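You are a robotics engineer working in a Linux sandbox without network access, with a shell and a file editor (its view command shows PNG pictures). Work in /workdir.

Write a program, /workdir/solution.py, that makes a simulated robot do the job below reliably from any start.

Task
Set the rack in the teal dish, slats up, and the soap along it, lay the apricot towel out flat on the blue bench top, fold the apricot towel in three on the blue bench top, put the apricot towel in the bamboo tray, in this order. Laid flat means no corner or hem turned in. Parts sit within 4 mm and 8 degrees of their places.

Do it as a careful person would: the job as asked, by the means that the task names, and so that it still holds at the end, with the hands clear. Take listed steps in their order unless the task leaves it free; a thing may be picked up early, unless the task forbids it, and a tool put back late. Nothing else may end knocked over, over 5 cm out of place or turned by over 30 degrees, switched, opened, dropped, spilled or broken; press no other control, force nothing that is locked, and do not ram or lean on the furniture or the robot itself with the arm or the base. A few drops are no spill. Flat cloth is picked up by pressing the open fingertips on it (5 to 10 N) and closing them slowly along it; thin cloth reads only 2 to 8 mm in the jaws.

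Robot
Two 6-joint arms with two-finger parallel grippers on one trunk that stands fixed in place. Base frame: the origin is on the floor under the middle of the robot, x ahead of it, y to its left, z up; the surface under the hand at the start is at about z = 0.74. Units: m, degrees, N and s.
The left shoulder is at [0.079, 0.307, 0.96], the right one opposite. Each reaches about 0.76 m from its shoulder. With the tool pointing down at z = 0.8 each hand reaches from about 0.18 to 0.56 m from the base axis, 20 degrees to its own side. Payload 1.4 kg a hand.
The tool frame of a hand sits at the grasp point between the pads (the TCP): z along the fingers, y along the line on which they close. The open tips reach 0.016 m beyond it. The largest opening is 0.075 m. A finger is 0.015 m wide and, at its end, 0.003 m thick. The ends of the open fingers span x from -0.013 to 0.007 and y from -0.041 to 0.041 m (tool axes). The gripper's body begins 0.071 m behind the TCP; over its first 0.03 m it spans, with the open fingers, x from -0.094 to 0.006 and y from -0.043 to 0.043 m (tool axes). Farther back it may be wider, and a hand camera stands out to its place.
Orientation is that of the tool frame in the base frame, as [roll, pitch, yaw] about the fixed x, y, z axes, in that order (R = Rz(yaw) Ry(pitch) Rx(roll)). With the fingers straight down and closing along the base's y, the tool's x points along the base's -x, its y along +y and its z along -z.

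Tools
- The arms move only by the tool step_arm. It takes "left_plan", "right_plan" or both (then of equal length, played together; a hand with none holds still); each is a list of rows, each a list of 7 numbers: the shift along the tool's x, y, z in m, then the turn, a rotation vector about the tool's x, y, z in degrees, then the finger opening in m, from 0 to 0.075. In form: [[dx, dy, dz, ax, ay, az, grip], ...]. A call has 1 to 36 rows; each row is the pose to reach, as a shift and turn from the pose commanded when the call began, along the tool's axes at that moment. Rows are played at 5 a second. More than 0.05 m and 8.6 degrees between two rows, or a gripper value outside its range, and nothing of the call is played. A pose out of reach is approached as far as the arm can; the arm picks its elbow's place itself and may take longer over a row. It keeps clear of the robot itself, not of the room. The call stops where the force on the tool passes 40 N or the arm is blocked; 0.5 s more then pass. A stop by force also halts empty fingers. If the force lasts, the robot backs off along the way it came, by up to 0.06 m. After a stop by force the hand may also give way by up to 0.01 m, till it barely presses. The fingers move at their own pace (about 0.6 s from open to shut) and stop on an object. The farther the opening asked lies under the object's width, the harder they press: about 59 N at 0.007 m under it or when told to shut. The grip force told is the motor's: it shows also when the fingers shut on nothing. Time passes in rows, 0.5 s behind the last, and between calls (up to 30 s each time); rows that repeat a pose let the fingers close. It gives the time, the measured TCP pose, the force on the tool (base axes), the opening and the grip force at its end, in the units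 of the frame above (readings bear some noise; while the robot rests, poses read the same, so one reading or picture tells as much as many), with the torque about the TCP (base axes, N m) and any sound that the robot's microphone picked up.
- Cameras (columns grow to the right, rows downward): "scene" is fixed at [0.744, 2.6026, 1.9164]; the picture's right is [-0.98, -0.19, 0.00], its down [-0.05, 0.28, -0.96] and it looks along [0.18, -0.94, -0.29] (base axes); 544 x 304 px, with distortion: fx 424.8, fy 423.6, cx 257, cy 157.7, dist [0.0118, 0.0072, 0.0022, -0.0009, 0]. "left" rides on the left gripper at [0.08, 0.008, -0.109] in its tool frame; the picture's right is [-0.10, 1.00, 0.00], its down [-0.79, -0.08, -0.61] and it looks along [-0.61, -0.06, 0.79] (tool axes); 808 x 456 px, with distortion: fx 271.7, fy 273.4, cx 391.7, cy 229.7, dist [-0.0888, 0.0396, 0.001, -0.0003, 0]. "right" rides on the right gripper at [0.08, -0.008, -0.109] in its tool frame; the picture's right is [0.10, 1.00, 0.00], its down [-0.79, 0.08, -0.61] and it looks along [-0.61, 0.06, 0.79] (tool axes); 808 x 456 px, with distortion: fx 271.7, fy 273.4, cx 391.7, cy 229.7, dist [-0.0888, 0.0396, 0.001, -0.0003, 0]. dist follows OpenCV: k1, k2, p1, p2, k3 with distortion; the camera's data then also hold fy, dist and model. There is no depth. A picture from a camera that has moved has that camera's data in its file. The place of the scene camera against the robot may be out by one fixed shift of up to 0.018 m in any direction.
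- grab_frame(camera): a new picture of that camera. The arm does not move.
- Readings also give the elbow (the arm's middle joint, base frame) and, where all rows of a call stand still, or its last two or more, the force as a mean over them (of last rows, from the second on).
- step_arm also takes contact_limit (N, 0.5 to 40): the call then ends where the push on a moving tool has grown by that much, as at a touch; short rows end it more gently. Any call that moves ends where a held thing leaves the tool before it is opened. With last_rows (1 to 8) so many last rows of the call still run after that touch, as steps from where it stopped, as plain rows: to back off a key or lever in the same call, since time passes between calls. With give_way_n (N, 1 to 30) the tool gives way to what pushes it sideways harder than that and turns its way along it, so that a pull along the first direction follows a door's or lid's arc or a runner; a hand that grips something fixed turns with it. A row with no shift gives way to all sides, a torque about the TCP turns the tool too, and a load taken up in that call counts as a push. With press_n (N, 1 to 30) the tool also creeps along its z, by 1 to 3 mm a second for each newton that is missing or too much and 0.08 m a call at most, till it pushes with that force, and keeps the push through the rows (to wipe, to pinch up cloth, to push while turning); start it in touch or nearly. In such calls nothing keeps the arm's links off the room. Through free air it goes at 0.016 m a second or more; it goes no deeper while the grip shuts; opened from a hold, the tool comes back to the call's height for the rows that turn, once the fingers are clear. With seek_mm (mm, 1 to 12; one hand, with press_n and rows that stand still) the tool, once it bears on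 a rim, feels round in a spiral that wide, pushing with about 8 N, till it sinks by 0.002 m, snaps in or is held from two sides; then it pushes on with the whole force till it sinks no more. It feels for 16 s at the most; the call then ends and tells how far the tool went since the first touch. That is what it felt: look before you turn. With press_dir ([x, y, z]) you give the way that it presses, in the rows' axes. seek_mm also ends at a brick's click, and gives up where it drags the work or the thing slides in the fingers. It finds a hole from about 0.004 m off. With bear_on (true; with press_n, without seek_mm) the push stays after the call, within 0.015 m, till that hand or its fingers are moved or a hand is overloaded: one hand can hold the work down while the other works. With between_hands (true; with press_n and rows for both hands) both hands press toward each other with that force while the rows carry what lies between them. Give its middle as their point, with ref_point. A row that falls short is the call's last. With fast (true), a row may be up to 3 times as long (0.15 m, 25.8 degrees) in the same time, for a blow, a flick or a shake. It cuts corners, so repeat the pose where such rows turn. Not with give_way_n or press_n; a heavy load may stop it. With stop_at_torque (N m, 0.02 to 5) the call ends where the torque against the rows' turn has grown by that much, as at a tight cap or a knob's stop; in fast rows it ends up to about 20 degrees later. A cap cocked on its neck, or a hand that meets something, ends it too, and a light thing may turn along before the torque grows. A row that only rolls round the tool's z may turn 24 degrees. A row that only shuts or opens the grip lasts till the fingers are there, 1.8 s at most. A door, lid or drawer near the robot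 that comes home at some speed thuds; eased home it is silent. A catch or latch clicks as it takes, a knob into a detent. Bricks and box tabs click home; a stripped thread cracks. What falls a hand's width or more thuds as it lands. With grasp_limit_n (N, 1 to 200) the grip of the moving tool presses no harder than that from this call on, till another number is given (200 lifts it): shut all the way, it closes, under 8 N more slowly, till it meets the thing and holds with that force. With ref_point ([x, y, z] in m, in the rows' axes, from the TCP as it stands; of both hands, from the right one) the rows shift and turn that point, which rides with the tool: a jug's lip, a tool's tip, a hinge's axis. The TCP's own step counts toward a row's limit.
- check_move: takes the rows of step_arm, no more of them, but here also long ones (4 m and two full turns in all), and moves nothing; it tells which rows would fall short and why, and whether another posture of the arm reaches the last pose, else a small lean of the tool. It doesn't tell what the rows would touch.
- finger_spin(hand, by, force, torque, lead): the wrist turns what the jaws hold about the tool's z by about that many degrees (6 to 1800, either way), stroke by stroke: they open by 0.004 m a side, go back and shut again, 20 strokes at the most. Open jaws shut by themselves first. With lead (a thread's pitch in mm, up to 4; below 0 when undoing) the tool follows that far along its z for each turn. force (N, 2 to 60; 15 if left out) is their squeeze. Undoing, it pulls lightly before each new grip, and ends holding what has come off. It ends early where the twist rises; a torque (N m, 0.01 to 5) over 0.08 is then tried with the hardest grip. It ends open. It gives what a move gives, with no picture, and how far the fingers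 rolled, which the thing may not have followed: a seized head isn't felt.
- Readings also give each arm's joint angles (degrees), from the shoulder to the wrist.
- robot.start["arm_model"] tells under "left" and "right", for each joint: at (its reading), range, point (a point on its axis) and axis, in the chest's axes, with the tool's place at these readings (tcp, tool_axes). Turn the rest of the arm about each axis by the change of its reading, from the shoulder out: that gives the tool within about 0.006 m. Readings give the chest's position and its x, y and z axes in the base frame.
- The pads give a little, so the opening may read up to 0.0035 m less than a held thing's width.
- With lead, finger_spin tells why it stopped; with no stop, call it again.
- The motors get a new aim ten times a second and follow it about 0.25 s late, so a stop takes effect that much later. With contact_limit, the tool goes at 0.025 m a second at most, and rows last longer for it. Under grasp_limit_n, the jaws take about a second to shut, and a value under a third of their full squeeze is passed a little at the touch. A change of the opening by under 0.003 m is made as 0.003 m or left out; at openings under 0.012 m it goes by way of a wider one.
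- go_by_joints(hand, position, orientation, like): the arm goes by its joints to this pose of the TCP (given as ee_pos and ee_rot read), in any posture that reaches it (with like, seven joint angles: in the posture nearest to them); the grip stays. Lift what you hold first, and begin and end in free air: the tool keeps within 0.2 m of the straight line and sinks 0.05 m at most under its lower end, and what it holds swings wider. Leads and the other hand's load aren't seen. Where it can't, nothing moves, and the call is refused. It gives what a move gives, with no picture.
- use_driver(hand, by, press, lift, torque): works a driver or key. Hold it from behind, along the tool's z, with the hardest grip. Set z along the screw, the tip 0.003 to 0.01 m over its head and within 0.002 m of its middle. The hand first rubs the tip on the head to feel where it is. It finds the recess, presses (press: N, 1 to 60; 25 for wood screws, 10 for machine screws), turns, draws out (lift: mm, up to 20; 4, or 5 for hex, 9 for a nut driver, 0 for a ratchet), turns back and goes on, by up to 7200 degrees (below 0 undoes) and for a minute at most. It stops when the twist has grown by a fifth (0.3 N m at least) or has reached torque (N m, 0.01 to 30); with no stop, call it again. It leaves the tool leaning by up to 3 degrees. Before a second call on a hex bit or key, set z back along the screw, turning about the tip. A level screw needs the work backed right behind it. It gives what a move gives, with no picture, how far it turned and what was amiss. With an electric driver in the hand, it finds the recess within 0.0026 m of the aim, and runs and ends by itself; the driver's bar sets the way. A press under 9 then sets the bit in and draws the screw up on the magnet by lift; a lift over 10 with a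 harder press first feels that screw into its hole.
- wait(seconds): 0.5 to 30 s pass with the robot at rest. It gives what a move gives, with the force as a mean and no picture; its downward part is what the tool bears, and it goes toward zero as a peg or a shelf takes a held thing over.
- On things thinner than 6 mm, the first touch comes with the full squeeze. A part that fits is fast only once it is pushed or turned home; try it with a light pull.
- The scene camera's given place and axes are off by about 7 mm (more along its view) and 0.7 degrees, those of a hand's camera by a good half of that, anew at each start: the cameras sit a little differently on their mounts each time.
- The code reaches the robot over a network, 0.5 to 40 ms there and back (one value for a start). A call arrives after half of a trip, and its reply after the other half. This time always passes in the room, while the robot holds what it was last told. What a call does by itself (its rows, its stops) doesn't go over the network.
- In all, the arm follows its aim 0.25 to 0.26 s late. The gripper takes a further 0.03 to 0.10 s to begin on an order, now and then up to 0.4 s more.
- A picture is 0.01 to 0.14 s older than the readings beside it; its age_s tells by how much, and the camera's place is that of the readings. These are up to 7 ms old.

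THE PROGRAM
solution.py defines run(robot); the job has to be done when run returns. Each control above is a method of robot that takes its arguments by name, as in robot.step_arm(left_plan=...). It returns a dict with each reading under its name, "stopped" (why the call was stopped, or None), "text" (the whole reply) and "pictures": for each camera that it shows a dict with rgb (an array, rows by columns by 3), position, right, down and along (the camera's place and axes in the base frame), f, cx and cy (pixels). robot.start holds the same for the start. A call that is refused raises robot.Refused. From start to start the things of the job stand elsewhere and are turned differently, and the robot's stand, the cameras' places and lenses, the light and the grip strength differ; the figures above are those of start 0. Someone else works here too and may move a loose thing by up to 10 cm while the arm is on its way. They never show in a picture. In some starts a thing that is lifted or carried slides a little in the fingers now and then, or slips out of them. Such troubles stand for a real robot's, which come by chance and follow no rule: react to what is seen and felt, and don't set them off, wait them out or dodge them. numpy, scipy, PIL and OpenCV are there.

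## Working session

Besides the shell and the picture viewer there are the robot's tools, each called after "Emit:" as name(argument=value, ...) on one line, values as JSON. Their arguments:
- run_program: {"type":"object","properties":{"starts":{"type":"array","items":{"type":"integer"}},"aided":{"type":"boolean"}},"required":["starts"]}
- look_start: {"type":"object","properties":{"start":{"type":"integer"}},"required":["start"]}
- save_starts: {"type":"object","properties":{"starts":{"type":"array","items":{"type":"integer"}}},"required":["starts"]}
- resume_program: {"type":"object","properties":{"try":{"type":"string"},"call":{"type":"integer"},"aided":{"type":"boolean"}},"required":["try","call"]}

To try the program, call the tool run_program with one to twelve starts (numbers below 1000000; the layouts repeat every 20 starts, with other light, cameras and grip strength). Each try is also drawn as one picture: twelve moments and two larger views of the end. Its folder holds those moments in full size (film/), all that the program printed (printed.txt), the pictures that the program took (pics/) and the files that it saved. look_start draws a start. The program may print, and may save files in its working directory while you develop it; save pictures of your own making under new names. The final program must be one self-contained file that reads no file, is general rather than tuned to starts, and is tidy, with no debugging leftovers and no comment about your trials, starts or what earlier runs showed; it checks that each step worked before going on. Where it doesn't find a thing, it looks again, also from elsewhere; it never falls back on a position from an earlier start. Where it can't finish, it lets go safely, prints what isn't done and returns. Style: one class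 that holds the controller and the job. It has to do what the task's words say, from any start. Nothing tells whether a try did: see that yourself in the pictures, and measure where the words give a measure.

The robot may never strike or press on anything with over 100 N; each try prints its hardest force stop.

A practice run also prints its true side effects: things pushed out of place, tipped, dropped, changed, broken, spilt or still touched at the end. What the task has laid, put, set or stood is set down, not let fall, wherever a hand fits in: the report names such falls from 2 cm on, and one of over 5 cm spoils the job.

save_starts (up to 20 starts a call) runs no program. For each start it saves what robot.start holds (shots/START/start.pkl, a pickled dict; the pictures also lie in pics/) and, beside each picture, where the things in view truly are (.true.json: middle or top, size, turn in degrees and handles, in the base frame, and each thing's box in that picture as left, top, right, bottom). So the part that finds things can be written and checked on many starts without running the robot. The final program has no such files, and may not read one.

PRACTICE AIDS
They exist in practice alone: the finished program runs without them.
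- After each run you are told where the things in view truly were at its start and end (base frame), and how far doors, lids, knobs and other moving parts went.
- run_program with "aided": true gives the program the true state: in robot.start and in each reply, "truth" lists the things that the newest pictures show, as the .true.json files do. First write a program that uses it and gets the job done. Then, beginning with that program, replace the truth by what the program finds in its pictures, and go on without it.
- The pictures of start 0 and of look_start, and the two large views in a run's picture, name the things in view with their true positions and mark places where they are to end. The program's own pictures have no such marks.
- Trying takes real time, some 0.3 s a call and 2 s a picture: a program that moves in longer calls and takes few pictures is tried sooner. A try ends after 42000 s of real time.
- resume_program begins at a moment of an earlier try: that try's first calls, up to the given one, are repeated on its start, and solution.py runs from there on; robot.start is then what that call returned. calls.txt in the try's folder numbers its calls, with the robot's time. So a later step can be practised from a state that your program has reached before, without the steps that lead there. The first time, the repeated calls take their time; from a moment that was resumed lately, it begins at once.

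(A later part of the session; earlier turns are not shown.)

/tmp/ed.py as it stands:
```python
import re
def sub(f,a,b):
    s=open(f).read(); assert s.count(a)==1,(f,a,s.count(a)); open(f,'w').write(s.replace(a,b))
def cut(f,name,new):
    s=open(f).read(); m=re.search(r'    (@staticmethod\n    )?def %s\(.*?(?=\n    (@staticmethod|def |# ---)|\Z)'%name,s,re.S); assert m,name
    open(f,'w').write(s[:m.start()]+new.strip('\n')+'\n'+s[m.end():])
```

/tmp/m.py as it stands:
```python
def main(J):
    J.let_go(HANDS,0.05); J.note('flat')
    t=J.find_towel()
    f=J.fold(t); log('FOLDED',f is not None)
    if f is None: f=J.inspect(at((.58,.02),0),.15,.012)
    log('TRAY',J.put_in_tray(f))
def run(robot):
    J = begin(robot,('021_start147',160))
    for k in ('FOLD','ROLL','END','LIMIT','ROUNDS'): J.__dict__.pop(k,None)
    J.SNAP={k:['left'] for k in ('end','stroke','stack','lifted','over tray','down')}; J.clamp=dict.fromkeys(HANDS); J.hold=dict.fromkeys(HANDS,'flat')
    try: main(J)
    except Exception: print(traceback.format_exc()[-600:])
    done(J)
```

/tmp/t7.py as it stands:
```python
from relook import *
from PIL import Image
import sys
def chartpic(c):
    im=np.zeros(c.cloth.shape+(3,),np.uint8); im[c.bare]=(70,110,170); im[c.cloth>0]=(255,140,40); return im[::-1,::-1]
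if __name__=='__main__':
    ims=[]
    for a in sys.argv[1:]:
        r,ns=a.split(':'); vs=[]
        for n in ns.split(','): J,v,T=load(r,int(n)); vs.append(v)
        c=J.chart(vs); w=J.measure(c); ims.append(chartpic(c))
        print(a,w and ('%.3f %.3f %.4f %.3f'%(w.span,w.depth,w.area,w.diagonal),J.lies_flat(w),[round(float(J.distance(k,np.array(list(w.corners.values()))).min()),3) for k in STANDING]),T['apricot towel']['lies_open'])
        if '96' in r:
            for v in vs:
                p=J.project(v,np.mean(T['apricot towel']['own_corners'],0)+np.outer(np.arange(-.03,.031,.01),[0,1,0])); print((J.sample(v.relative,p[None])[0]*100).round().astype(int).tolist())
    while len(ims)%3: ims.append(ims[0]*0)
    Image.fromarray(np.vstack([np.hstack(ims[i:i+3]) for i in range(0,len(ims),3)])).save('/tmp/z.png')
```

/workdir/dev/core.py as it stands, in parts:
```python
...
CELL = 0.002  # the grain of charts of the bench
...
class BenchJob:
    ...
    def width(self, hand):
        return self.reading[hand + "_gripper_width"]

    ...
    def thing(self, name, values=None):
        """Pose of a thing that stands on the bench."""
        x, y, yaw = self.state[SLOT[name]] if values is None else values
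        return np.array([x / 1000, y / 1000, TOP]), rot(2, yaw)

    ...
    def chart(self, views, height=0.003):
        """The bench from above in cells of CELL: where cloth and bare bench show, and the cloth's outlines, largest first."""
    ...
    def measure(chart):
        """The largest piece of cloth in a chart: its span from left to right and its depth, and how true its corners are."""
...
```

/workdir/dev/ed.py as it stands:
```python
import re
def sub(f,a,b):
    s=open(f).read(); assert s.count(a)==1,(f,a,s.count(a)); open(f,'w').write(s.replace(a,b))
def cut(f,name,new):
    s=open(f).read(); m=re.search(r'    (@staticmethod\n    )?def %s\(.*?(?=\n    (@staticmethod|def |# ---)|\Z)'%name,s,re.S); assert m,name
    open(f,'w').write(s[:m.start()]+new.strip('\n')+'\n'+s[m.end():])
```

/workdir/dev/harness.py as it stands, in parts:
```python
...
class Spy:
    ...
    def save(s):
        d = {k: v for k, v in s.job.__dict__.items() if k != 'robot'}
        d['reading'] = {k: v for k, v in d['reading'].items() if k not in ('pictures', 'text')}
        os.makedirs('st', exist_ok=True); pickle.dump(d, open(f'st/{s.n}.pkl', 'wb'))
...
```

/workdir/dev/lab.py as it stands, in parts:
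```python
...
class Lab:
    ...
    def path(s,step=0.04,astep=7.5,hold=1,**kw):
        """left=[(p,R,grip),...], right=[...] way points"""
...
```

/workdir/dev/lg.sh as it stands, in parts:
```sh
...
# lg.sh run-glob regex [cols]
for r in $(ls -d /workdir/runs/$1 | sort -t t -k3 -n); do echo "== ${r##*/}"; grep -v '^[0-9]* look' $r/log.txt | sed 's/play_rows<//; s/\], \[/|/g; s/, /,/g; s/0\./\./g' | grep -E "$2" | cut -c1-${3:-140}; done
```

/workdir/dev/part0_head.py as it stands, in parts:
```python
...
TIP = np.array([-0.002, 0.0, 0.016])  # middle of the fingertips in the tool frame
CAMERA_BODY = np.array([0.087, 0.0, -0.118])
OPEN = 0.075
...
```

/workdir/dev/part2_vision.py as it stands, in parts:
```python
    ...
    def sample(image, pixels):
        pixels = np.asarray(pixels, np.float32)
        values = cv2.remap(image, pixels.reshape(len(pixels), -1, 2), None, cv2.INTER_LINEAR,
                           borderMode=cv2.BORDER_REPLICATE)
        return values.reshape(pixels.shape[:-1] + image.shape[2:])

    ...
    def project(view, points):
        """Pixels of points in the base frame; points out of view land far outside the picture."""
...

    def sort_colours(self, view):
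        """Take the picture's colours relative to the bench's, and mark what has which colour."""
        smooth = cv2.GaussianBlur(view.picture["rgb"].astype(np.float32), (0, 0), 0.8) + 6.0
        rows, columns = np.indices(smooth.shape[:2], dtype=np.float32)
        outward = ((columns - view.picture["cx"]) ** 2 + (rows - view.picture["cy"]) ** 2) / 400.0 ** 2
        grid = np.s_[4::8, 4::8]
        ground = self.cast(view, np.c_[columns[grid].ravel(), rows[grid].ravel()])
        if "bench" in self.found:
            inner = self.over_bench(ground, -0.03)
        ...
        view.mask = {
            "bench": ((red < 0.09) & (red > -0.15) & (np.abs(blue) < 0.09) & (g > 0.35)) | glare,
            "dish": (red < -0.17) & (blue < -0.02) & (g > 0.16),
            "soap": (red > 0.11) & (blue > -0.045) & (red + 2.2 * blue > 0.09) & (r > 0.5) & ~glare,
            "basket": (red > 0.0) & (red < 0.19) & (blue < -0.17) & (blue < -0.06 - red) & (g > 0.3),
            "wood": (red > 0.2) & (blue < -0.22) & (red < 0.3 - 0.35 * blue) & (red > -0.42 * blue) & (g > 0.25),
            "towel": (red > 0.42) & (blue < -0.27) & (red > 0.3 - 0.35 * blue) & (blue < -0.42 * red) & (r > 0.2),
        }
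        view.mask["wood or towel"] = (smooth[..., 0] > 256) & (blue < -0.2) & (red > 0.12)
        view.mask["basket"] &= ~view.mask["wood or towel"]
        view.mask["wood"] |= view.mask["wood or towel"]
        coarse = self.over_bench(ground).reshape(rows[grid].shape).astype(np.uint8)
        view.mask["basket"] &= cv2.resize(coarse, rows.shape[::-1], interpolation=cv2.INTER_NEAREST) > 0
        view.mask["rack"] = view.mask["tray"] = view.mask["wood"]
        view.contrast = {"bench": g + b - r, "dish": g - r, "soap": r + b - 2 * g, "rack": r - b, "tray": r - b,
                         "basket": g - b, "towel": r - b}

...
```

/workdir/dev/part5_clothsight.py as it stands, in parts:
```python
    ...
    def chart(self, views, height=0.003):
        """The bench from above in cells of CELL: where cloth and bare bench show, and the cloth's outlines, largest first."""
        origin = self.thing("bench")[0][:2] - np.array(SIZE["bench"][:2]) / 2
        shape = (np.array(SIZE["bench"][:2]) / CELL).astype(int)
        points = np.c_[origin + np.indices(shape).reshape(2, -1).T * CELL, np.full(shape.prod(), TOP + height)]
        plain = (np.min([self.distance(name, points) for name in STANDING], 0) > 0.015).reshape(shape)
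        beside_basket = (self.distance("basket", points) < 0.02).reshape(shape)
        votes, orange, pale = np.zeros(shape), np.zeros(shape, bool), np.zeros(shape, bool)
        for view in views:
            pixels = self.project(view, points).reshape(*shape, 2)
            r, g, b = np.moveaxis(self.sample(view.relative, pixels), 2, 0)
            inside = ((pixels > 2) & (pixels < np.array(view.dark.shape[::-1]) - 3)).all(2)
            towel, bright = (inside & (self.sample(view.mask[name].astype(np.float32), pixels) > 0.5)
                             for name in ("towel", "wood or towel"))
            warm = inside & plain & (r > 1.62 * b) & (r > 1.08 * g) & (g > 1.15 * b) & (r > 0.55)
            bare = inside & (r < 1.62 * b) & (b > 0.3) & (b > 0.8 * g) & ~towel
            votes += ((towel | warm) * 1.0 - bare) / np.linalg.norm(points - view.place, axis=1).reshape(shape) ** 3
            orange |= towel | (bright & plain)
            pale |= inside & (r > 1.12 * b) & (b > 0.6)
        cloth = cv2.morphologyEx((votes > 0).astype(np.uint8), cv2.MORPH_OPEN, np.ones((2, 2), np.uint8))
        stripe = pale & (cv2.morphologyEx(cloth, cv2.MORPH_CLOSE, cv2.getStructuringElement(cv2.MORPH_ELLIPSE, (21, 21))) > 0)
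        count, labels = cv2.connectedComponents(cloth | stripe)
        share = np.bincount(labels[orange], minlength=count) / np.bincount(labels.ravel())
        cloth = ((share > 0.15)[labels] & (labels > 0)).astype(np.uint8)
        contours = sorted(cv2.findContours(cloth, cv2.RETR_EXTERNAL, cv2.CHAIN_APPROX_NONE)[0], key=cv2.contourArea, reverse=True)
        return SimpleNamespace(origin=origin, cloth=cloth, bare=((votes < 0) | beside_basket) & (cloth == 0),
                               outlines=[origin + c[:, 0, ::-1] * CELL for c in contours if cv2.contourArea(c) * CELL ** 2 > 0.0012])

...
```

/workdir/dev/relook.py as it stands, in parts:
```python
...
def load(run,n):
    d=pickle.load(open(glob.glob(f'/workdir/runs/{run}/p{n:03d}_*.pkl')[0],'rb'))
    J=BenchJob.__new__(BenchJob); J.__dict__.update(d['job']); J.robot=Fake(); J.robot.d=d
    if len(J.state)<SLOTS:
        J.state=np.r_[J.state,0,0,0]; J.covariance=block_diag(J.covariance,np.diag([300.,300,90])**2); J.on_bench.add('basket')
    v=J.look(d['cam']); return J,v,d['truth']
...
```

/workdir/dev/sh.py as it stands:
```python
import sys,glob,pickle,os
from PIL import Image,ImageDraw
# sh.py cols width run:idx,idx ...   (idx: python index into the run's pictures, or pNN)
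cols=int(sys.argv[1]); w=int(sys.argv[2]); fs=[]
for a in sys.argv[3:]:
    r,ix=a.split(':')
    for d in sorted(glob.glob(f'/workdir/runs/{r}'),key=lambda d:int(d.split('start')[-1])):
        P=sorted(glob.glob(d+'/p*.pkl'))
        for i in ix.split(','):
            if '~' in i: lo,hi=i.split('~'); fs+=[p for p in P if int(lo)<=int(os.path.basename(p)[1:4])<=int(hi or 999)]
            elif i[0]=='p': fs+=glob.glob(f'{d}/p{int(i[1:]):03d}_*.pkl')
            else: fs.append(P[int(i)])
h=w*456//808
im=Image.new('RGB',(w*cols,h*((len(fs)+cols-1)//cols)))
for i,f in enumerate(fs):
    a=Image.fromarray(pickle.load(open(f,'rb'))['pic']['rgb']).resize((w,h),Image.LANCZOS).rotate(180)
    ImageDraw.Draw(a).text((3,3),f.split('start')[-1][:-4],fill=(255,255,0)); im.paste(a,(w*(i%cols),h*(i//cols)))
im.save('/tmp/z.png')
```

View /tmp/z.png

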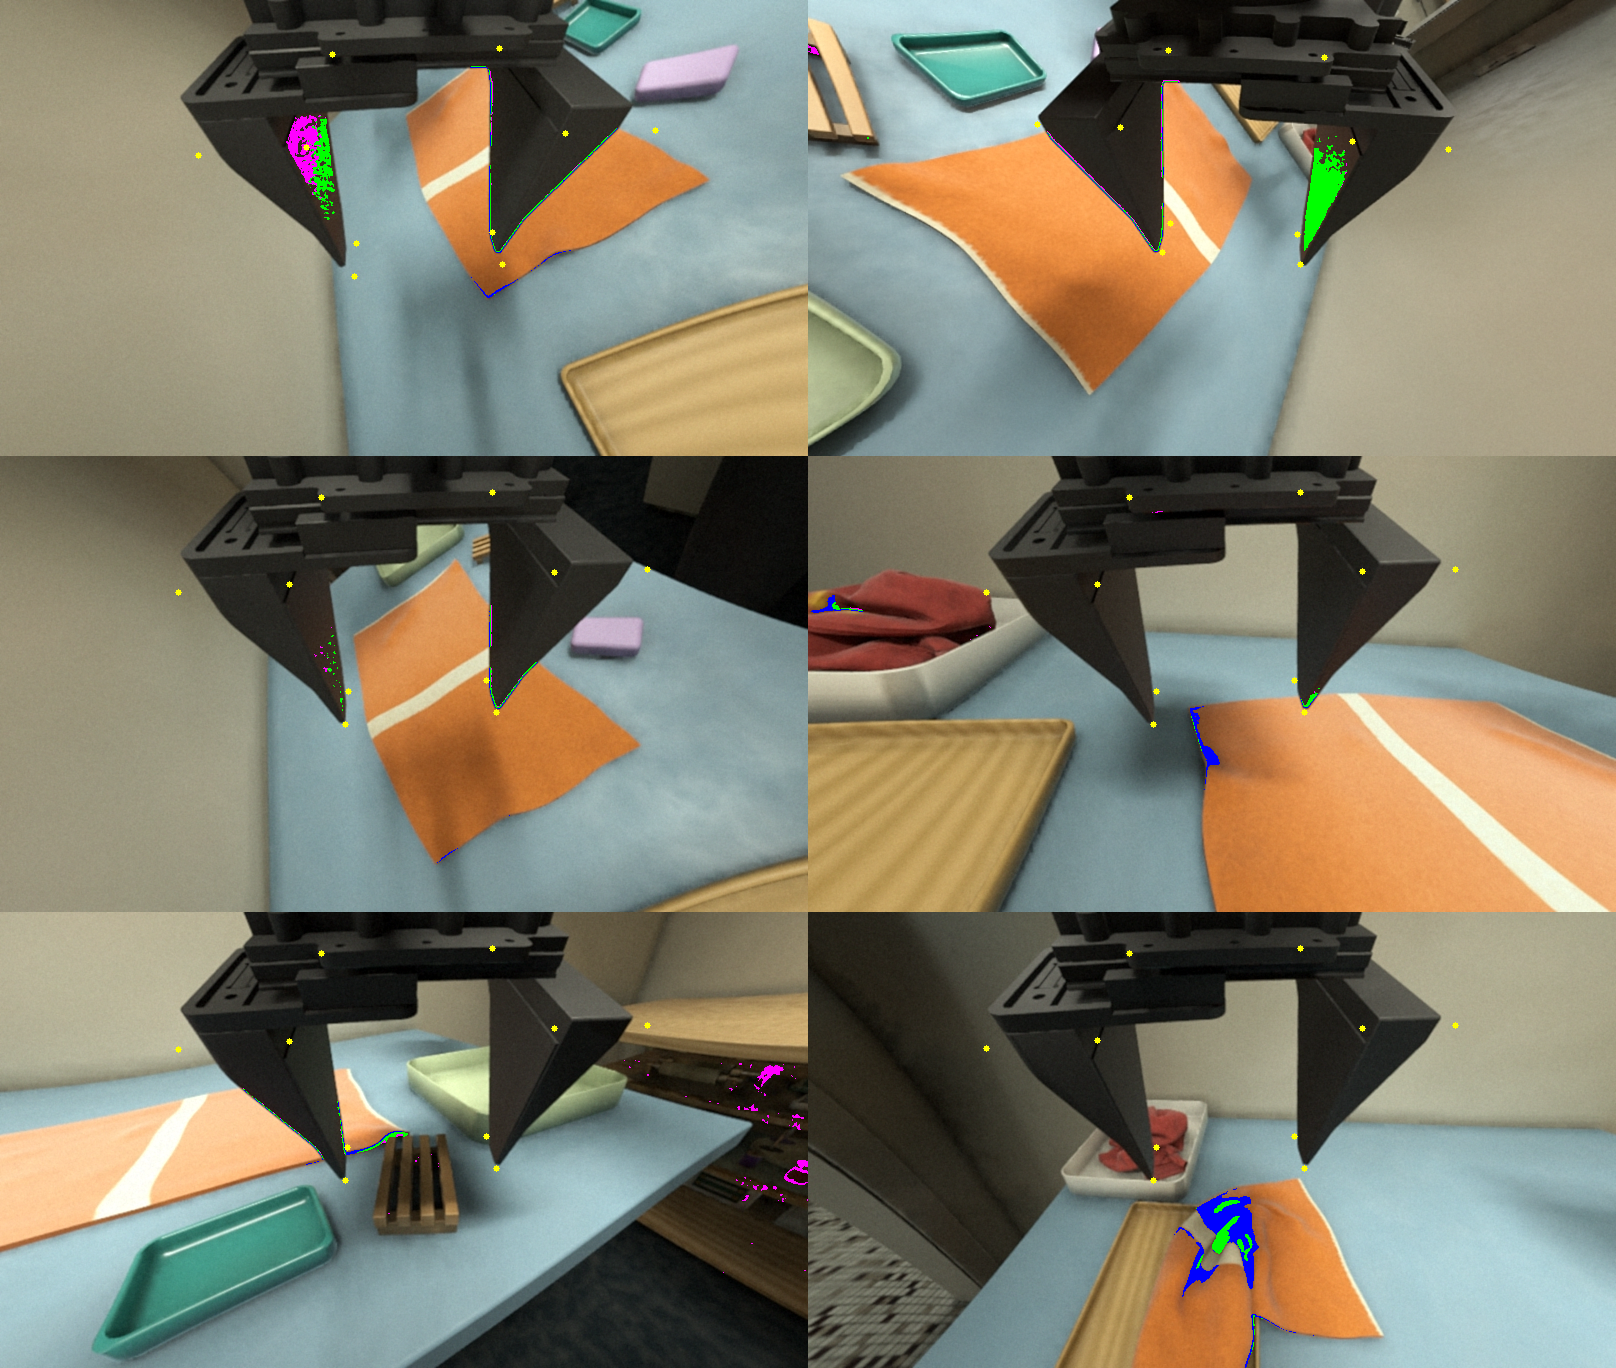

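```bash
cd /workdir/dev; cat > /tmp/e.py <<'E'
from ed import *
sub('part2_vision.py','''        view.mask["wood or towel"] = ''','''        view.mask["towel"] &= (r > 0.8) | ~self.fingers_in(view)
        view.mask["wood or towel"] = ''')
sub('part2_vision.py','''    def sort_colours(self, view):''','''    def fingers_in(self, view):
        """Where the hand's own fingers may be in its picture; they mirror the towel dimly."""
        mask = np.zeros(view.picture["rgb"].shape[:2], np.uint8)
        for side in (-1, 1):
            points = (FINGER + [0, self.width(view.hand) / 2, 0]) * [1, side, 1]
            pixels = self.project(view, view.tool[0] + points @ view.tool[1].T).clip(-2000, 3000).astype(np.int32)
            cv2.fillConvexPoly(mask, cv2.convexHull(pixels), 1)
        return cv2.dilate(mask, np.ones((21, 21), np.uint8)) > 0

    def sort_colours(self, view):''')
sub('part0_head.py','''CAMERA_BODY =''','''FINGER = np.array([[0.007, 0.0, 0.016], [-0.013, 0.0, 0.016], [-0.06, 0.0, -0.06], [0.007, 0.03, -0.06]])
CAMERA_BODY =''')
s=open('part5_clothsight.py').read()
a=s.index('        votes, orange, pale ='); b=s.index('        count, labels = cv2.connectedComponents(cloth')
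s=s[:a]+'''        votes, pale_votes, orange = np.zeros(shape), np.zeros(shape), np.zeros(shape, bool)
        for view in views:
            pixels = self.project(view, points).reshape(*shape, 2)
            r, g, b = np.moveaxis(self.sample(view.relative, pixels), 2, 0)
            inside = ((pixels > 2) & (pixels < np.array(view.dark.shape[::-1]) - 3)).all(2)
            towel, bright = (inside & (self.sample(view.mask[name].astype(np.float32), pixels) > 0.5)
                             for name in ("towel", "wood or towel"))
            warm = inside & plain & (r > 1.62 * b) & (r > 1.08 * g) & (g > 1.15 * b) & (r > 0.8)
            bare = inside & (r < 1.62 * b) & (b > 0.3) & (b > 0.8 * g) & ~towel
            pale = inside & (r > 1.2 * b) & (g > 1.04 * b) & (b > 0.5)
            weight = np.linalg.norm(points - view.place, axis=1).reshape(shape) ** -3
            votes += ((towel | warm) * 1.0 - bare) * weight
            pale_votes += ((towel | warm | pale) * 1.0 - (bare & ~pale)) * weight
            orange |= towel | (bright & plain)
        cloth = cv2.morphologyEx((votes > 0).astype(np.uint8), cv2.MORPH_OPEN, np.ones((2, 2), np.uint8))
        between = cv2.morphologyEx(cloth, cv2.MORPH_CLOSE, cv2.getStructuringElement(cv2.MORPH_ELLIPSE, (21, 21))) > 0
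        stripe = (pale_votes > 0) & (between | (plain & (cv2.dilate(cloth, np.ones((9, 9), np.uint8)) > 0)))
'''+s[b:]
open('part5_clothsight.py','w').write(s)
E
PYTHONPATH=$PYTHONPATH:. python3 /tmp/e.py; ./build.sh; grep -h "## inspect" ../runs/021_*/log.txt -H | cut -c9-200 | awk '{$2="";$3="";print}' | head -40
```

```text
021_start121/log.txt:   117 mid [0.576 0.088] yaw -3 span 0.430 depth 0.258 ext [0.263 0.441] area 0.1093 diag 0.497 flat False TRUE 0.94 top 29 diag 501 507 [[666, -145, 3], [432, -
021_start123/log.txt:   119 mid [0.584 0.038] yaw 1 span 0.429 depth 0.257 ext [0.267 0.438] area 0.1038 diag 0.479 flat False TRUE 0.86 top 19 diag 483 469 [[456, -190, 6], [645, -1
021_start123/log.txt:   143 mid [0.59 0.043] yaw 1 span 0.432 depth 0.270 ext [0.279 0.442] area 0.1113 diag 0.498 flat True TRUE 0.98 top 11 diag 509 509 [[456, -185, 7], [711, -18
021_start144/log.txt:   123 mid [0.585 0.037] yaw 0 span 0.428 depth 0.256 ext [0.264 0.444] area 0.1061 diag 0.491 flat False TRUE 0.9 top 24 diag 488 506 [[659, -191, 3], [451, -18
021_start145/log.txt:   150 mid [0.684 0.075] yaw -20 span 0.333 depth 0.205 ext [0.223 0.38 ] area 0.0572 diag 0.311 flat False TRUE 0.46 top 61 diag 228 283 [[700, -150, 3], [531,
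021_start147/log.txt:   148 mid [0.646 0.04 ] yaw 0 span 0.433 depth 0.272 ext [0.282 0.446] area 0.1130 diag 0.505 flat True TRUE 1.0 top 10 diag 516 512 [[507, -192, 4], [765, -193
021_start168/log.txt:   81 mid [ 0.708 -0.025] yaw -24 span 0.422 depth 0.163 ext [0.181 0.492] area 0.0532 diag 0.420 flat False TRUE 0.46 top 28 diag 479 219 [[527, -226, 14], [682
021_start169/log.txt:   126 mid [ 0.601 -0.086] yaw -17 span 0.277 depth 0.149 ext [0.165 0.297] area 0.0360 diag 0.280 flat False TRUE 0.32 top 74 diag 259 281 [[520, -223, 3], [644
021_start169/log.txt:   173 mid [0.588 0. ] yaw 0 span 0.433 depth 0.272 ext [0.28 0.445] area 0.1124 diag 0.495 flat False TRUE 0.99 top 10 diag 516 506 [[448, -231, 7], [706, -2
021_start171/log.txt:   131 mid [0.672 0.095] yaw 1 span 0.434 depth 0.265 ext [0.274 0.443] area 0.1068 diag 0.496 flat False TRUE 0.9 top 23 diag 474 509 [[542, -136, 4], [801, -13
021_start171/log.txt:   156 mid [0.66 0.098] yaw 1 span 0.442 depth 0.269 ext [0.276 0.454] area 0.1143 diag 0.510 flat True TRUE 0.94 top 26 diag 493 515 [[525, -137, 3], [788, -13
```

```bash
cd /workdir/dev; cat > /tmp/t9.py <<'E'
import sys,os; sys.path.insert(0,'/tmp')
from t7 import *
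ims=[]
for r,n in (('021_start121',117),('021_start123',119),('021_start123',143),('021_start144',123),('021_start147',148),('021_start169',173),('021_start171',131),('021_start171',156),('029_start147',168)):
    ns=sorted(int(os.path.basename(p)[1:4]) for p in glob.glob(f'/workdir/runs/{r}/p*.pkl')); ns=[k for k in ns if n-(4 if '029' in r else 1)<=k<=n]
    vs=[]
    for k in ns: J,v,T=load(r,k); vs.append(v)
    c=J.chart(vs); w=J.measure(c); im=chartpic(c).copy(); K=np.array(T['apricot towel']['own_corners'])+np.r_[J.thing('dish')[0][:2]-T['teal soap dish']['centre'][:2],0]
    for p in K: i=((p[:2]-c.origin)/CELL); cv2.circle(im,(int(im.shape[1]-1-i[1]),int(im.shape[0]-1-i[0])),3,(255,255,255),1)
    ims.append(im); print(r,ns,'%.3f %.3f %.4f %.3f'%(w.span,w.depth,w.area,w.diagonal),T['apricot towel']['lies_open'],'%.3f'%min(np.linalg.norm(K[0]-K[2]),np.linalg.norm(K[1]-K[3])))
Image.fromarray(np.vstack([np.hstack(ims[i:i+3]) for i in range(0,len(ims),3)])).save('/tmp/z.png')
E
PYTHONPATH=$PYTHONPATH:. python3 /tmp/t9.py
```

```text
021_start121 [116, 117] 0.437 0.265 0.1138 0.504 0.94 0.501
021_start123 [118, 119] 0.437 0.264 0.1083 0.488 0.86 0.470
021_start123 [142, 143] 0.438 0.277 0.1160 0.506 0.98 0.509
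021_start144 [122, 123] 0.435 0.263 0.1107 0.498 0.9 0.489
021_start147 [147, 148] 0.438 0.276 0.1148 0.512 1.0 0.512
021_start169 [172, 173] 0.439 0.279 0.1171 0.502 0.99 0.506
021_start171 [130, 131] 0.440 0.270 0.1113 0.504 0.9 0.474
021_start171 [155, 156] 0.448 0.276 0.1189 0.515 0.94 0.494
029_start147 [164, 165, 167, 168] 0.434 0.279 0.1146 0.503 0.97 0.504
```

View /tmp/z.png

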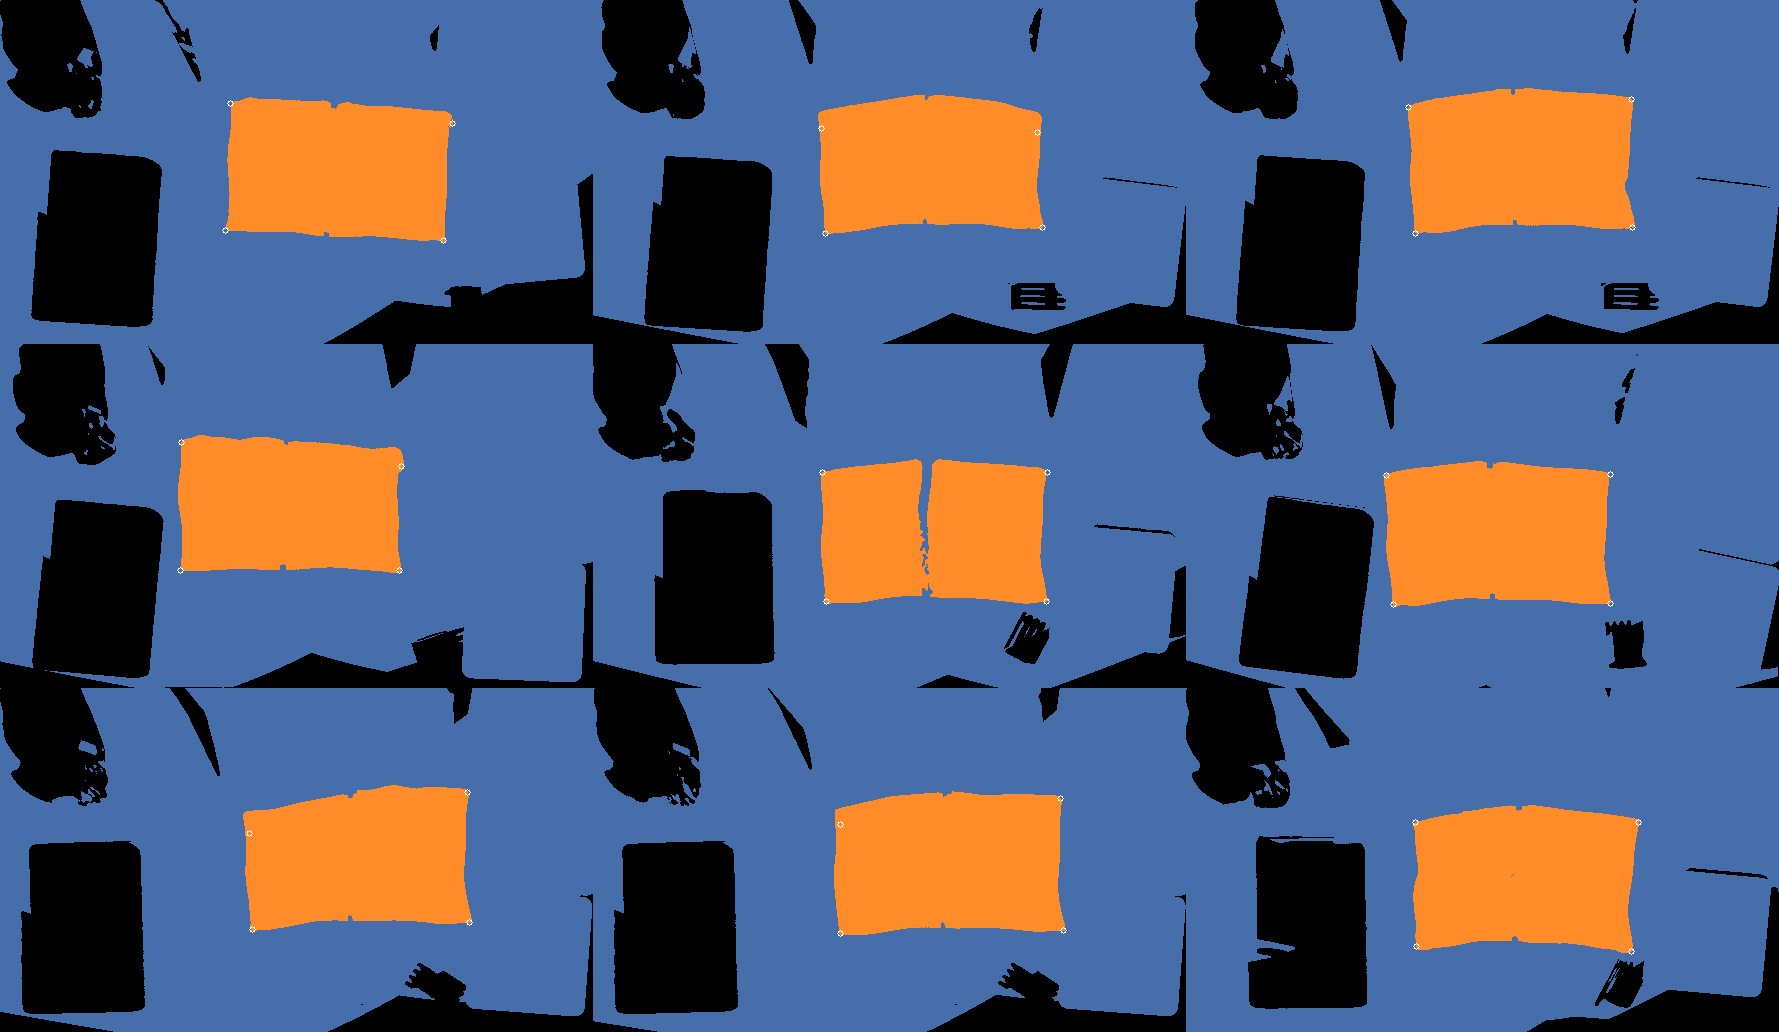

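```bash
cd /workdir/dev; cat > /tmp/e.py <<'E'
from ed import *
sub('part5_clothsight.py','''        votes, pale_votes, orange = np.zeros(shape), np.zeros(shape), np.zeros(shape, bool)
''','''        votes, pale_votes = np.zeros((2, *shape))
        orange, whitish = np.zeros((2, *shape), bool)
''')
sub('part5_clothsight.py','''            orange |= towel | (bright & plain)
''','''            orange |= towel | (bright & plain)
            whitish |= inside & (r > 1.12 * b) & (b > 0.6)
''')
sub('part5_clothsight.py','''        stripe = (pale_votes > 0) & (between | (plain & (cv2.dilate(cloth, np.ones((9, 9), np.uint8)) > 0)))
''','''        stripe = (whitish & between) | ((pale_votes > 0) & plain & (cv2.dilate(cloth, np.ones((9, 9), np.uint8)) > 0))
''')
E
PYTHONPATH=$PYTHONPATH:. python3 /tmp/e.py; sed -i 's/^    J.let_go(HANDS,0.05); J.note(.flat.)/&; STANDING["rack"]=0.0; site=J.site(); J.site=site.copy/' /tmp/m.py; sed -i 's/^    if f is None: f=.*/    if f is None: return/' /tmp/m.py; head -7 /tmp/m.py; cat g_common.py /tmp/m.py > m.py; ./build.sh m.py
```

```text
def main(J):
    J.let_go(HANDS,0.05); J.note('flat'); STANDING["rack"]=0.0; site=J.site(); J.site=site.copy
    t=J.find_towel()
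    f=J.fold(t); log('FOLDED',f is not None)
    if f is None: return
    log('TRAY',J.put_in_tray(f))
def run(robot):
```

Emit:
resume_program(try="021_start147", call=160, aided=true)

```text
start 147: the program ran to its end; ended at 407 s after 76 calls; force stops 0; side effects: none; picture: runs/030_start147/film.png
truly, at the start (base frame, m): teal soap dish middle [0.423, -0.034, 0.748], turned -88.0 degrees; slatted soap rack middle [0.422, -0.153, 0.751], turned 151.0 degrees; lavender guest soap middle [0.438, 0.134, 0.752], turned 132.0 degrees; apricot towel middle [0.521, -0.329, 0.76], its own corners [[0.439, -0.226, 0.769], [0.42, -0.405, 0.747], [0.593, -0.435, 0.782], [0.622, -0.247, 0.747]], 31% lying open; blue bench top top [0.678, 0.12, 0.74], turned -90.0 degrees; guest tray top [0.542, 0.451, 0.745], turned -90.0 degrees; towel basket middle [0.523, -0.33, 0.757], turned -96.0 degrees
truly, at the end (base frame, m): teal soap dish middle [0.423, -0.034, 0.748], turned -88.0 degrees; slatted soap rack middle [0.405, -0.152, 0.751], turned 147.0 degrees; lavender guest soap middle [0.438, 0.134, 0.752], turned 132.0 degrees; apricot towel middle [0.556, 0.43, 0.757], its own corners [[0.44, 0.343, 0.763], [0.7, 0.381, 0.761], [0.657, 0.497, 0.748], [0.496, 0.414, 0.747]], 34% lying open; blue bench top top [0.678, 0.12, 0.74], turned -90.0 degrees; guest tray top [0.542, 0.451, 0.745], turned -90.0 degrees; towel basket middle [0.522, -0.333, 0.757], turned -96.0 degrees; bamboo tray middle [0.542, 0.451, 0.75], turned -90.0 degrees
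236 w 0.0749 0.0749 sim 407.0 real 764
```

```bash
cd /workdir/runs; cat 030_start147/log.txt | cut -c1-250 | sed 's/play_rows<//'
```

```text
161 293.2 set_grip<let_go 3 L[0.532 0.226 0.008] w0.0502 F[-3.1, 0.4, -0.5] R[ 0.521 -0.145  0.011] w0.0495 F[0.7, -0.8, 0.1] 
162 295.5 sweep<let_go 9 L[0.497 0.242 0.099] w0.0502 F[5.4, -0.3, 0.5] R[ 0.489 -0.163  0.107] w0.0495 F[0.4, 0.0, -0.2] 
  ## flat 162 [[495, -174, 8], [754, -189, 3], [754, 258, 3], [506, 256, 4]] 0.97
163 297.5 views_of<inspect 7 L[0.415 0.263 0.302] w0.0749 F[3.6, -0.5, 2.6] R[ 0.429 -0.128  0.302] w0.0746 F[2.3, 0.6, 0.6] 
164 look left ['dish', 'rack', 'soap', 'tray']
165 look right ['dish', 'rack', 'soap']
  ## inspect0 165 mid [0.643 0.042] yaw 0 span 0.435 depth 0.279 ext [0.289 0.45 ] area 0.1154 diag 0.504 flat True TRUE 0.97 top 14 diag 503 509 [[495, -175, 8], [754, -190, 3], [754, 257, 3], [506, 255, 4]] 
166 301.3 views_of<inspect 14 L[0.702 0.297 0.217] w0.0749 F[-6.9, 0.2, -2.8] R[ 0.7   -0.112  0.222] w0.0746 F[-3.0, -0.6, 0.3] 
167 look left ['dish', 'soap', 'tray']
168 look right ['dish', 'rack']
  ## inspect 168 mid [0.643 0.04 ] yaw 0 span 0.435 depth 0.279 ext [0.291 0.45 ] area 0.1149 diag 0.503 flat True TRUE 0.97 top 14 diag 503 509 [[494, -174, 8], [753, -189, 3], [753, 258, 3], [505, 256, 4]] 
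  ## pulls 168 {'left': None, 'right': np.float64(0.03)} [[494, -174, 8], [753, -189, 3], [753, 258, 3], [505, 256, 4]] 0.97
169 305.8 move<take_end 16 R[ 0.678 -0.328  0.158] w0.0746 F[-4.9, 0.8, -0.2] 
170 309.5 hover<take_corner 16 L[ 0.492 -0.147  0.057] w0.0749 F[-1.1, 0.9, 1.0] 
171 look left ['dish', 'rack']
  ## again []
172 311.1 move<pinch 4 L[ 0.519 -0.154  0.008] w0.0459 F[-5.1, 6.5, 1.1] 
173 313.2 press<pinch<take_corner<take_end 8 L[ 0.525 -0.16   0.005] w0.0459 F[3.6, -5.0, 5.2] 
174 314.9 press<pinch<take_corner<take_end 6 L[ 0.523 -0.162  0.005] w0.0036 F[3.8, -3.6, 5.6] 
175 316.0 move<pinch 3 L[ 0.51  -0.151  0.007] w0.0036 F[1.3, -0.5, 0.0] 
176 316.8 rise<pull_corner 1 L[ 0.505 -0.148  0.017] w0.0036 F[5.4, -4.8, -1.7] 
177 318.1 move<pull_corner 4 L[ 0.499 -0.154  0.023] w0.0036 F[3.0, -3.4, -2.1] 
178 look right []
  ## corners [([0.743, -0.202], 122, 0.092, 'B8')]
179 319.5 move<pull_corner 3 L[ 0.486 -0.151  0.023] w0.0036 F[3.1, -2.5, -0.1] 
180 look right []
  ## corners [([0.729, -0.206], 117, 0.066, 'B7')]
181 320.9 move<pull_corner 3 L[ 0.472 -0.153  0.024] w0.0036 F[2.0, -3.4, -1.7] 
182 look right []
  ## corners [([0.71, -0.217], 117, 0.06, 'B8')]
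183 323.1 hover<take_corner 7 R[ 0.667 -0.188  0.048] w0.0746 F[-0.9, -0.5, 0.2] 
184 look right []
  ## again []
185 324.7 move<pinch 4 R[ 0.696 -0.195  0.01 ] w0.0455 F[-2.9, -0.6, 0.4] 
186 326.8 press<pinch<take_corner<take_end 8 R[ 0.701 -0.194  0.007] w0.0455 F[-2.0, 0.0, 6.1] 
187 328.5 press<pinch<take_corner<take_end 6 R[ 0.7   -0.189  0.007] w0.0036 F[0.5, -0.1, 5.6] 
188 329.6 move<pinch 3 R[ 0.683 -0.194  0.01 ] w0.0036 F[3.4, 0.9, -0.6] 
  ## end 188 0.106 [0.58 0.02 0.74] LA22 RB10 [[462, -135, 19], [683, -200, 2], [772, 208, 3], [509, 247, 3]] 0.95
190 332.3 sweep<lead_edge<fold 10 L[ 0.485 -0.139  0.108] w0.0036 F[2.2, -2.3, -1.3] R[ 0.695 -0.161  0.109] w0.0036 F[3.2, 1.2, 0.0] 
  ## stroke 190 LA24 RB12 [[470, -121, 100], [694, -170, 100], [761, 197, 3], [499, 227, 3]] box [[465, -127], [704, -162], [761, 197], [499, 227]] top 117 0.88
192 335.2 sweep<lead_edge<fold 12 L[ 0.501 -0.031  0.278] w0.0036 F[0.3, 0.6, -1.4] R[ 0.694 -0.118  0.278] w0.0033 F[-6.2, -2.0, -3.2] 
  ## stroke 192 LA22 RB14 [[484, -19, 270], [690, -126, 267], [767, 118, 3], [510, 164, 3]] box [[480, -25], [712, -116], [767, 118], [510, 164]] top 286 0.55
194 338.0 sweep<lead_edge<fold 11 L[0.514 0.045 0.424] w0.0036 F[1.1, -1.4, -0.8] R[ 0.666 -0.1    0.433] w0.0033 F[2.9, 0.3, 0.3] 
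  ## stroke 194 LA20 RB19 [[500, 58, 416], [662, -107, 415], [677, -124, 11], [527, 84, 14]] box [[499, 58], [678, -126], [686, -121], [527, 84]] top 435 0.1
196 341.4 sweep<lead_edge<fold 14 L[0.572 0.122 0.477] w0.0036 F[-0.9, -0.6, -1.1] R[ 0.63  -0.075  0.48 ] w0.0033 F[2.6, 1.6, 0.5] 
  ## stroke 196 LA16 RB11 [[570, 137, 469], [627, -77, 469], [616, -111, 68], [594, 148, 68]] box [[561, 135], [618, -113], [644, -92], [597, 147]] top 483 0.11
198 344.6 sweep<lead_edge<fold 13 L[0.622 0.135 0.449] w0.0036 F[4.4, -1.3, 3.6] R[ 0.68  -0.061  0.447] w0.0033 F[-0.3, 0.3, 0.0] 
  ## stroke 198 LA14 RB17 [[621, 148, 442], [674, -61, 430], [687, -74, 28], [643, 181, 43]] box [[611, 145], [687, -88], [687, -88], [643, 181]] top 455 0.11
200 348.3 sweep<lead_edge<fold 16 L[0.485 0.101 0.307] w0.0036 F[0.8, -0.1, 0.4] R[ 0.539 -0.098  0.301] w0.0033 F[-2.5, -1.0, -2.8] 
  ## stroke 200 LA22 RB19 [[482, 123, 308], [530, -101, 284], [683, -87, 3], [619, 170, 4]] box [[482, 123], [537, -128], [683, -87], [619, 170]] top 324 0.4
202 352.1 sweep<lead_edge<fold 16 L[0.617 0.134 0.157] w0.0036 F[1.9, -0.1, 1.1] R[ 0.667 -0.069  0.156] w0.0033 F[-1.8, -0.7, -0.6] 
  ## stroke 202 LA15 RB19 [[616, 150, 160], [657, -73, 139], [683, -87, 3], [619, 170, 3]] box [[482, 126], [539, -129], [683, -87], [619, 170]] top 176 0.38
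204 355.6 sweep<lead_edge<fold 15 L[0.496 0.102 0.03 ] w0.0036 F[1.2, 0.5, 0.5] R[ 0.549 -0.097  0.034] w0.0033 F[-1.0, 0.4, 0.6] 
  ## stroke 204 LA22 RB18 [[496, 125, 34], [539, -103, 20], [682, -88, 3], [619, 170, 3]] box [[482, 126], [539, -129], [682, -88], [619, 170]] top 49 0.38
206 357.0 set_grip<let_go<fold 3 L[0.496 0.102 0.03 ] w0.0356 F[1.0, 0.3, 1.0] R[ 0.547 -0.098  0.033] w0.0353 F[-2.3, -1.2, 0.2] 
207 359.3 sweep<let_go<fold 9 L[0.46  0.127 0.124] w0.0356 F[5.3, -1.2, -0.3] R[ 0.511 -0.104  0.126] w0.0353 F[4.2, 2.6, 0.8] 
  ## stroke 207 [[492, 128, 30], [524, -121, 21], [682, -88, 3], [619, 170, 3]] box [[482, 126], [524, -121], [682, -88], [619, 170]] top 49 0.38
209 362.3 views_of<inspect 12 L[0.375 0.217 0.301] w0.0749 F[0.6, 0.6, -0.8] R[ 0.378 -0.186  0.302] w0.0749 F[-0.3, 0.7, -1.5] 
210 look left ['dish', 'rack', 'soap', 'tray']
211 look right ['dish', 'rack', 'soap']
  ## inspect0 211 mid [0.576 0.021] yaw 12 span 0.283 depth 0.165 ext [0.171 0.289] area 0.0433 diag 0.296 flat False TRUE 0.38 top 49 diag 288 306 [[492, 127, 30], [524, -122, 21], [682, -89, 3], [619, 169, 3]] 
212 366.1 views_of<inspect 14 L[0.623 0.222 0.216] w0.0749 F[-7.1, 1.9, -2.1] R[ 0.623 -0.181  0.221] w0.0749 F[-0.6, -0.4, 0.5] 
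213 look left ['rack', 'soap']
214 look right ['rack', 'soap']
  ## inspect 214 mid [0.578 0.02 ] yaw 14 span 0.281 depth 0.168 ext [0.176 0.286] area 0.0447 diag 0.299 flat False TRUE 0.38 top 49 diag 288 306 [[492, 127, 30], [524, -122, 21], [682, -89, 3], [619, 169, 3]] 
FOLDED True
215 370.9 views_of<put_in_tray 18 L[0.448 0.43  0.251] w0.0749 F[-0.6, -0.2, -0.5] 
216 look left ['tray']
217 374.0 hover<take_stack 12 L[0.524 0.137 0.083] w0.0749 F[-0.2, 0.1, 0.0] 
218 look left ['soap']
219 375.6 move<pinch 4 L[0.547 0.144 0.038] w0.0601 F[-6.0, 0.9, -0.2] 
220 377.7 press<pinch<take_stack<put_in_tray 8 L[0.55  0.144 0.013] w0.0601 F[0.2, -0.8, 1.2] 
221 380.8 press<pinch<take_stack<put_in_tray 9 L[0.557 0.137 0.006] w0.0073 F[1.0, -0.6, 8.2] 
222 381.9 move<pinch 3 L[0.547 0.141 0.013] w0.0069 F[2.0, -0.6, -1.1] 
  ## stack 222 0.0069 LD62 [[479, 142, 33], [522, -105, 22], [680, -66, 3], [592, 184, 5]] 0.36
224 386.4 sweep<carry<put_in_tray 20 L[0.572 0.035 0.301] w0.0069 F[2.3, -0.9, 0.7] 
  ## lifted 224 LD71 [[504, 39, 255], [564, -4, 50], [642, 77, 49], [536, 69, 249]] 0.11
226 392.2 sweep<carry<put_in_tray 26 L[0.673 0.453 0.301] w0.0066 F[3.3, 0.4, 2.0] 
  ## over tray 226 LD77 [[648, 386, 266], [729, 383, 60], [701, 498, 45], [646, 421, 237]] 0.11
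228 398.6 sweep<carry<put_in_tray 29 L[0.446 0.455 0.026] w0.0066 F[-1.8, 0.2, 1.7] 
  ## down 228 LD66 [[443, 361, 36], [705, 388, 21], [662, 504, 8], [501, 421, 7]] box [[447, 493], [443, 361], [705, 388], [678, 522]] top 50 0.32
230 399.9 set_grip<put_in_tray 3 L[0.443 0.454 0.024] w0.0297 F[-2.0, -1.6, 0.6] 
231 401.9 put_in_tray 7 L[0.415 0.452 0.082] w0.0297 F[2.7, 1.9, -0.3] 
232 402.6 rise<views_of 1 L[0.413 0.452 0.099] w0.0297 F[-1.8, -1.8, -1.8] 
233 405.5 views_of<in_tray 12 L[0.512 0.385 0.27 ] w0.0749 F[-4.0, -1.2, -2.3] 
234 look left ['tray']
235 407.0 views_of<in_tray 4 L[0.514 0.496 0.273] w0.0749 F[-3.8, -1.5, -0.7] 
236 look left ['tray']
  ## inspect 236 mid [0.594 0.447] yaw 2 span 0.150 depth 0.203 ext [0.212 0.156] area 0.0287 diag 0.234 flat False TRUE 0.34 top 37 diag 266 207 [[444, 350, 23], [704, 388, 21], [661, 504, 8], [500, 421, 7]] 
TRAY False
```

```bash
cd /workdir/dev; python3 sh.py 3 600 '030_start147:208~236'
```

```text
(no output)
```

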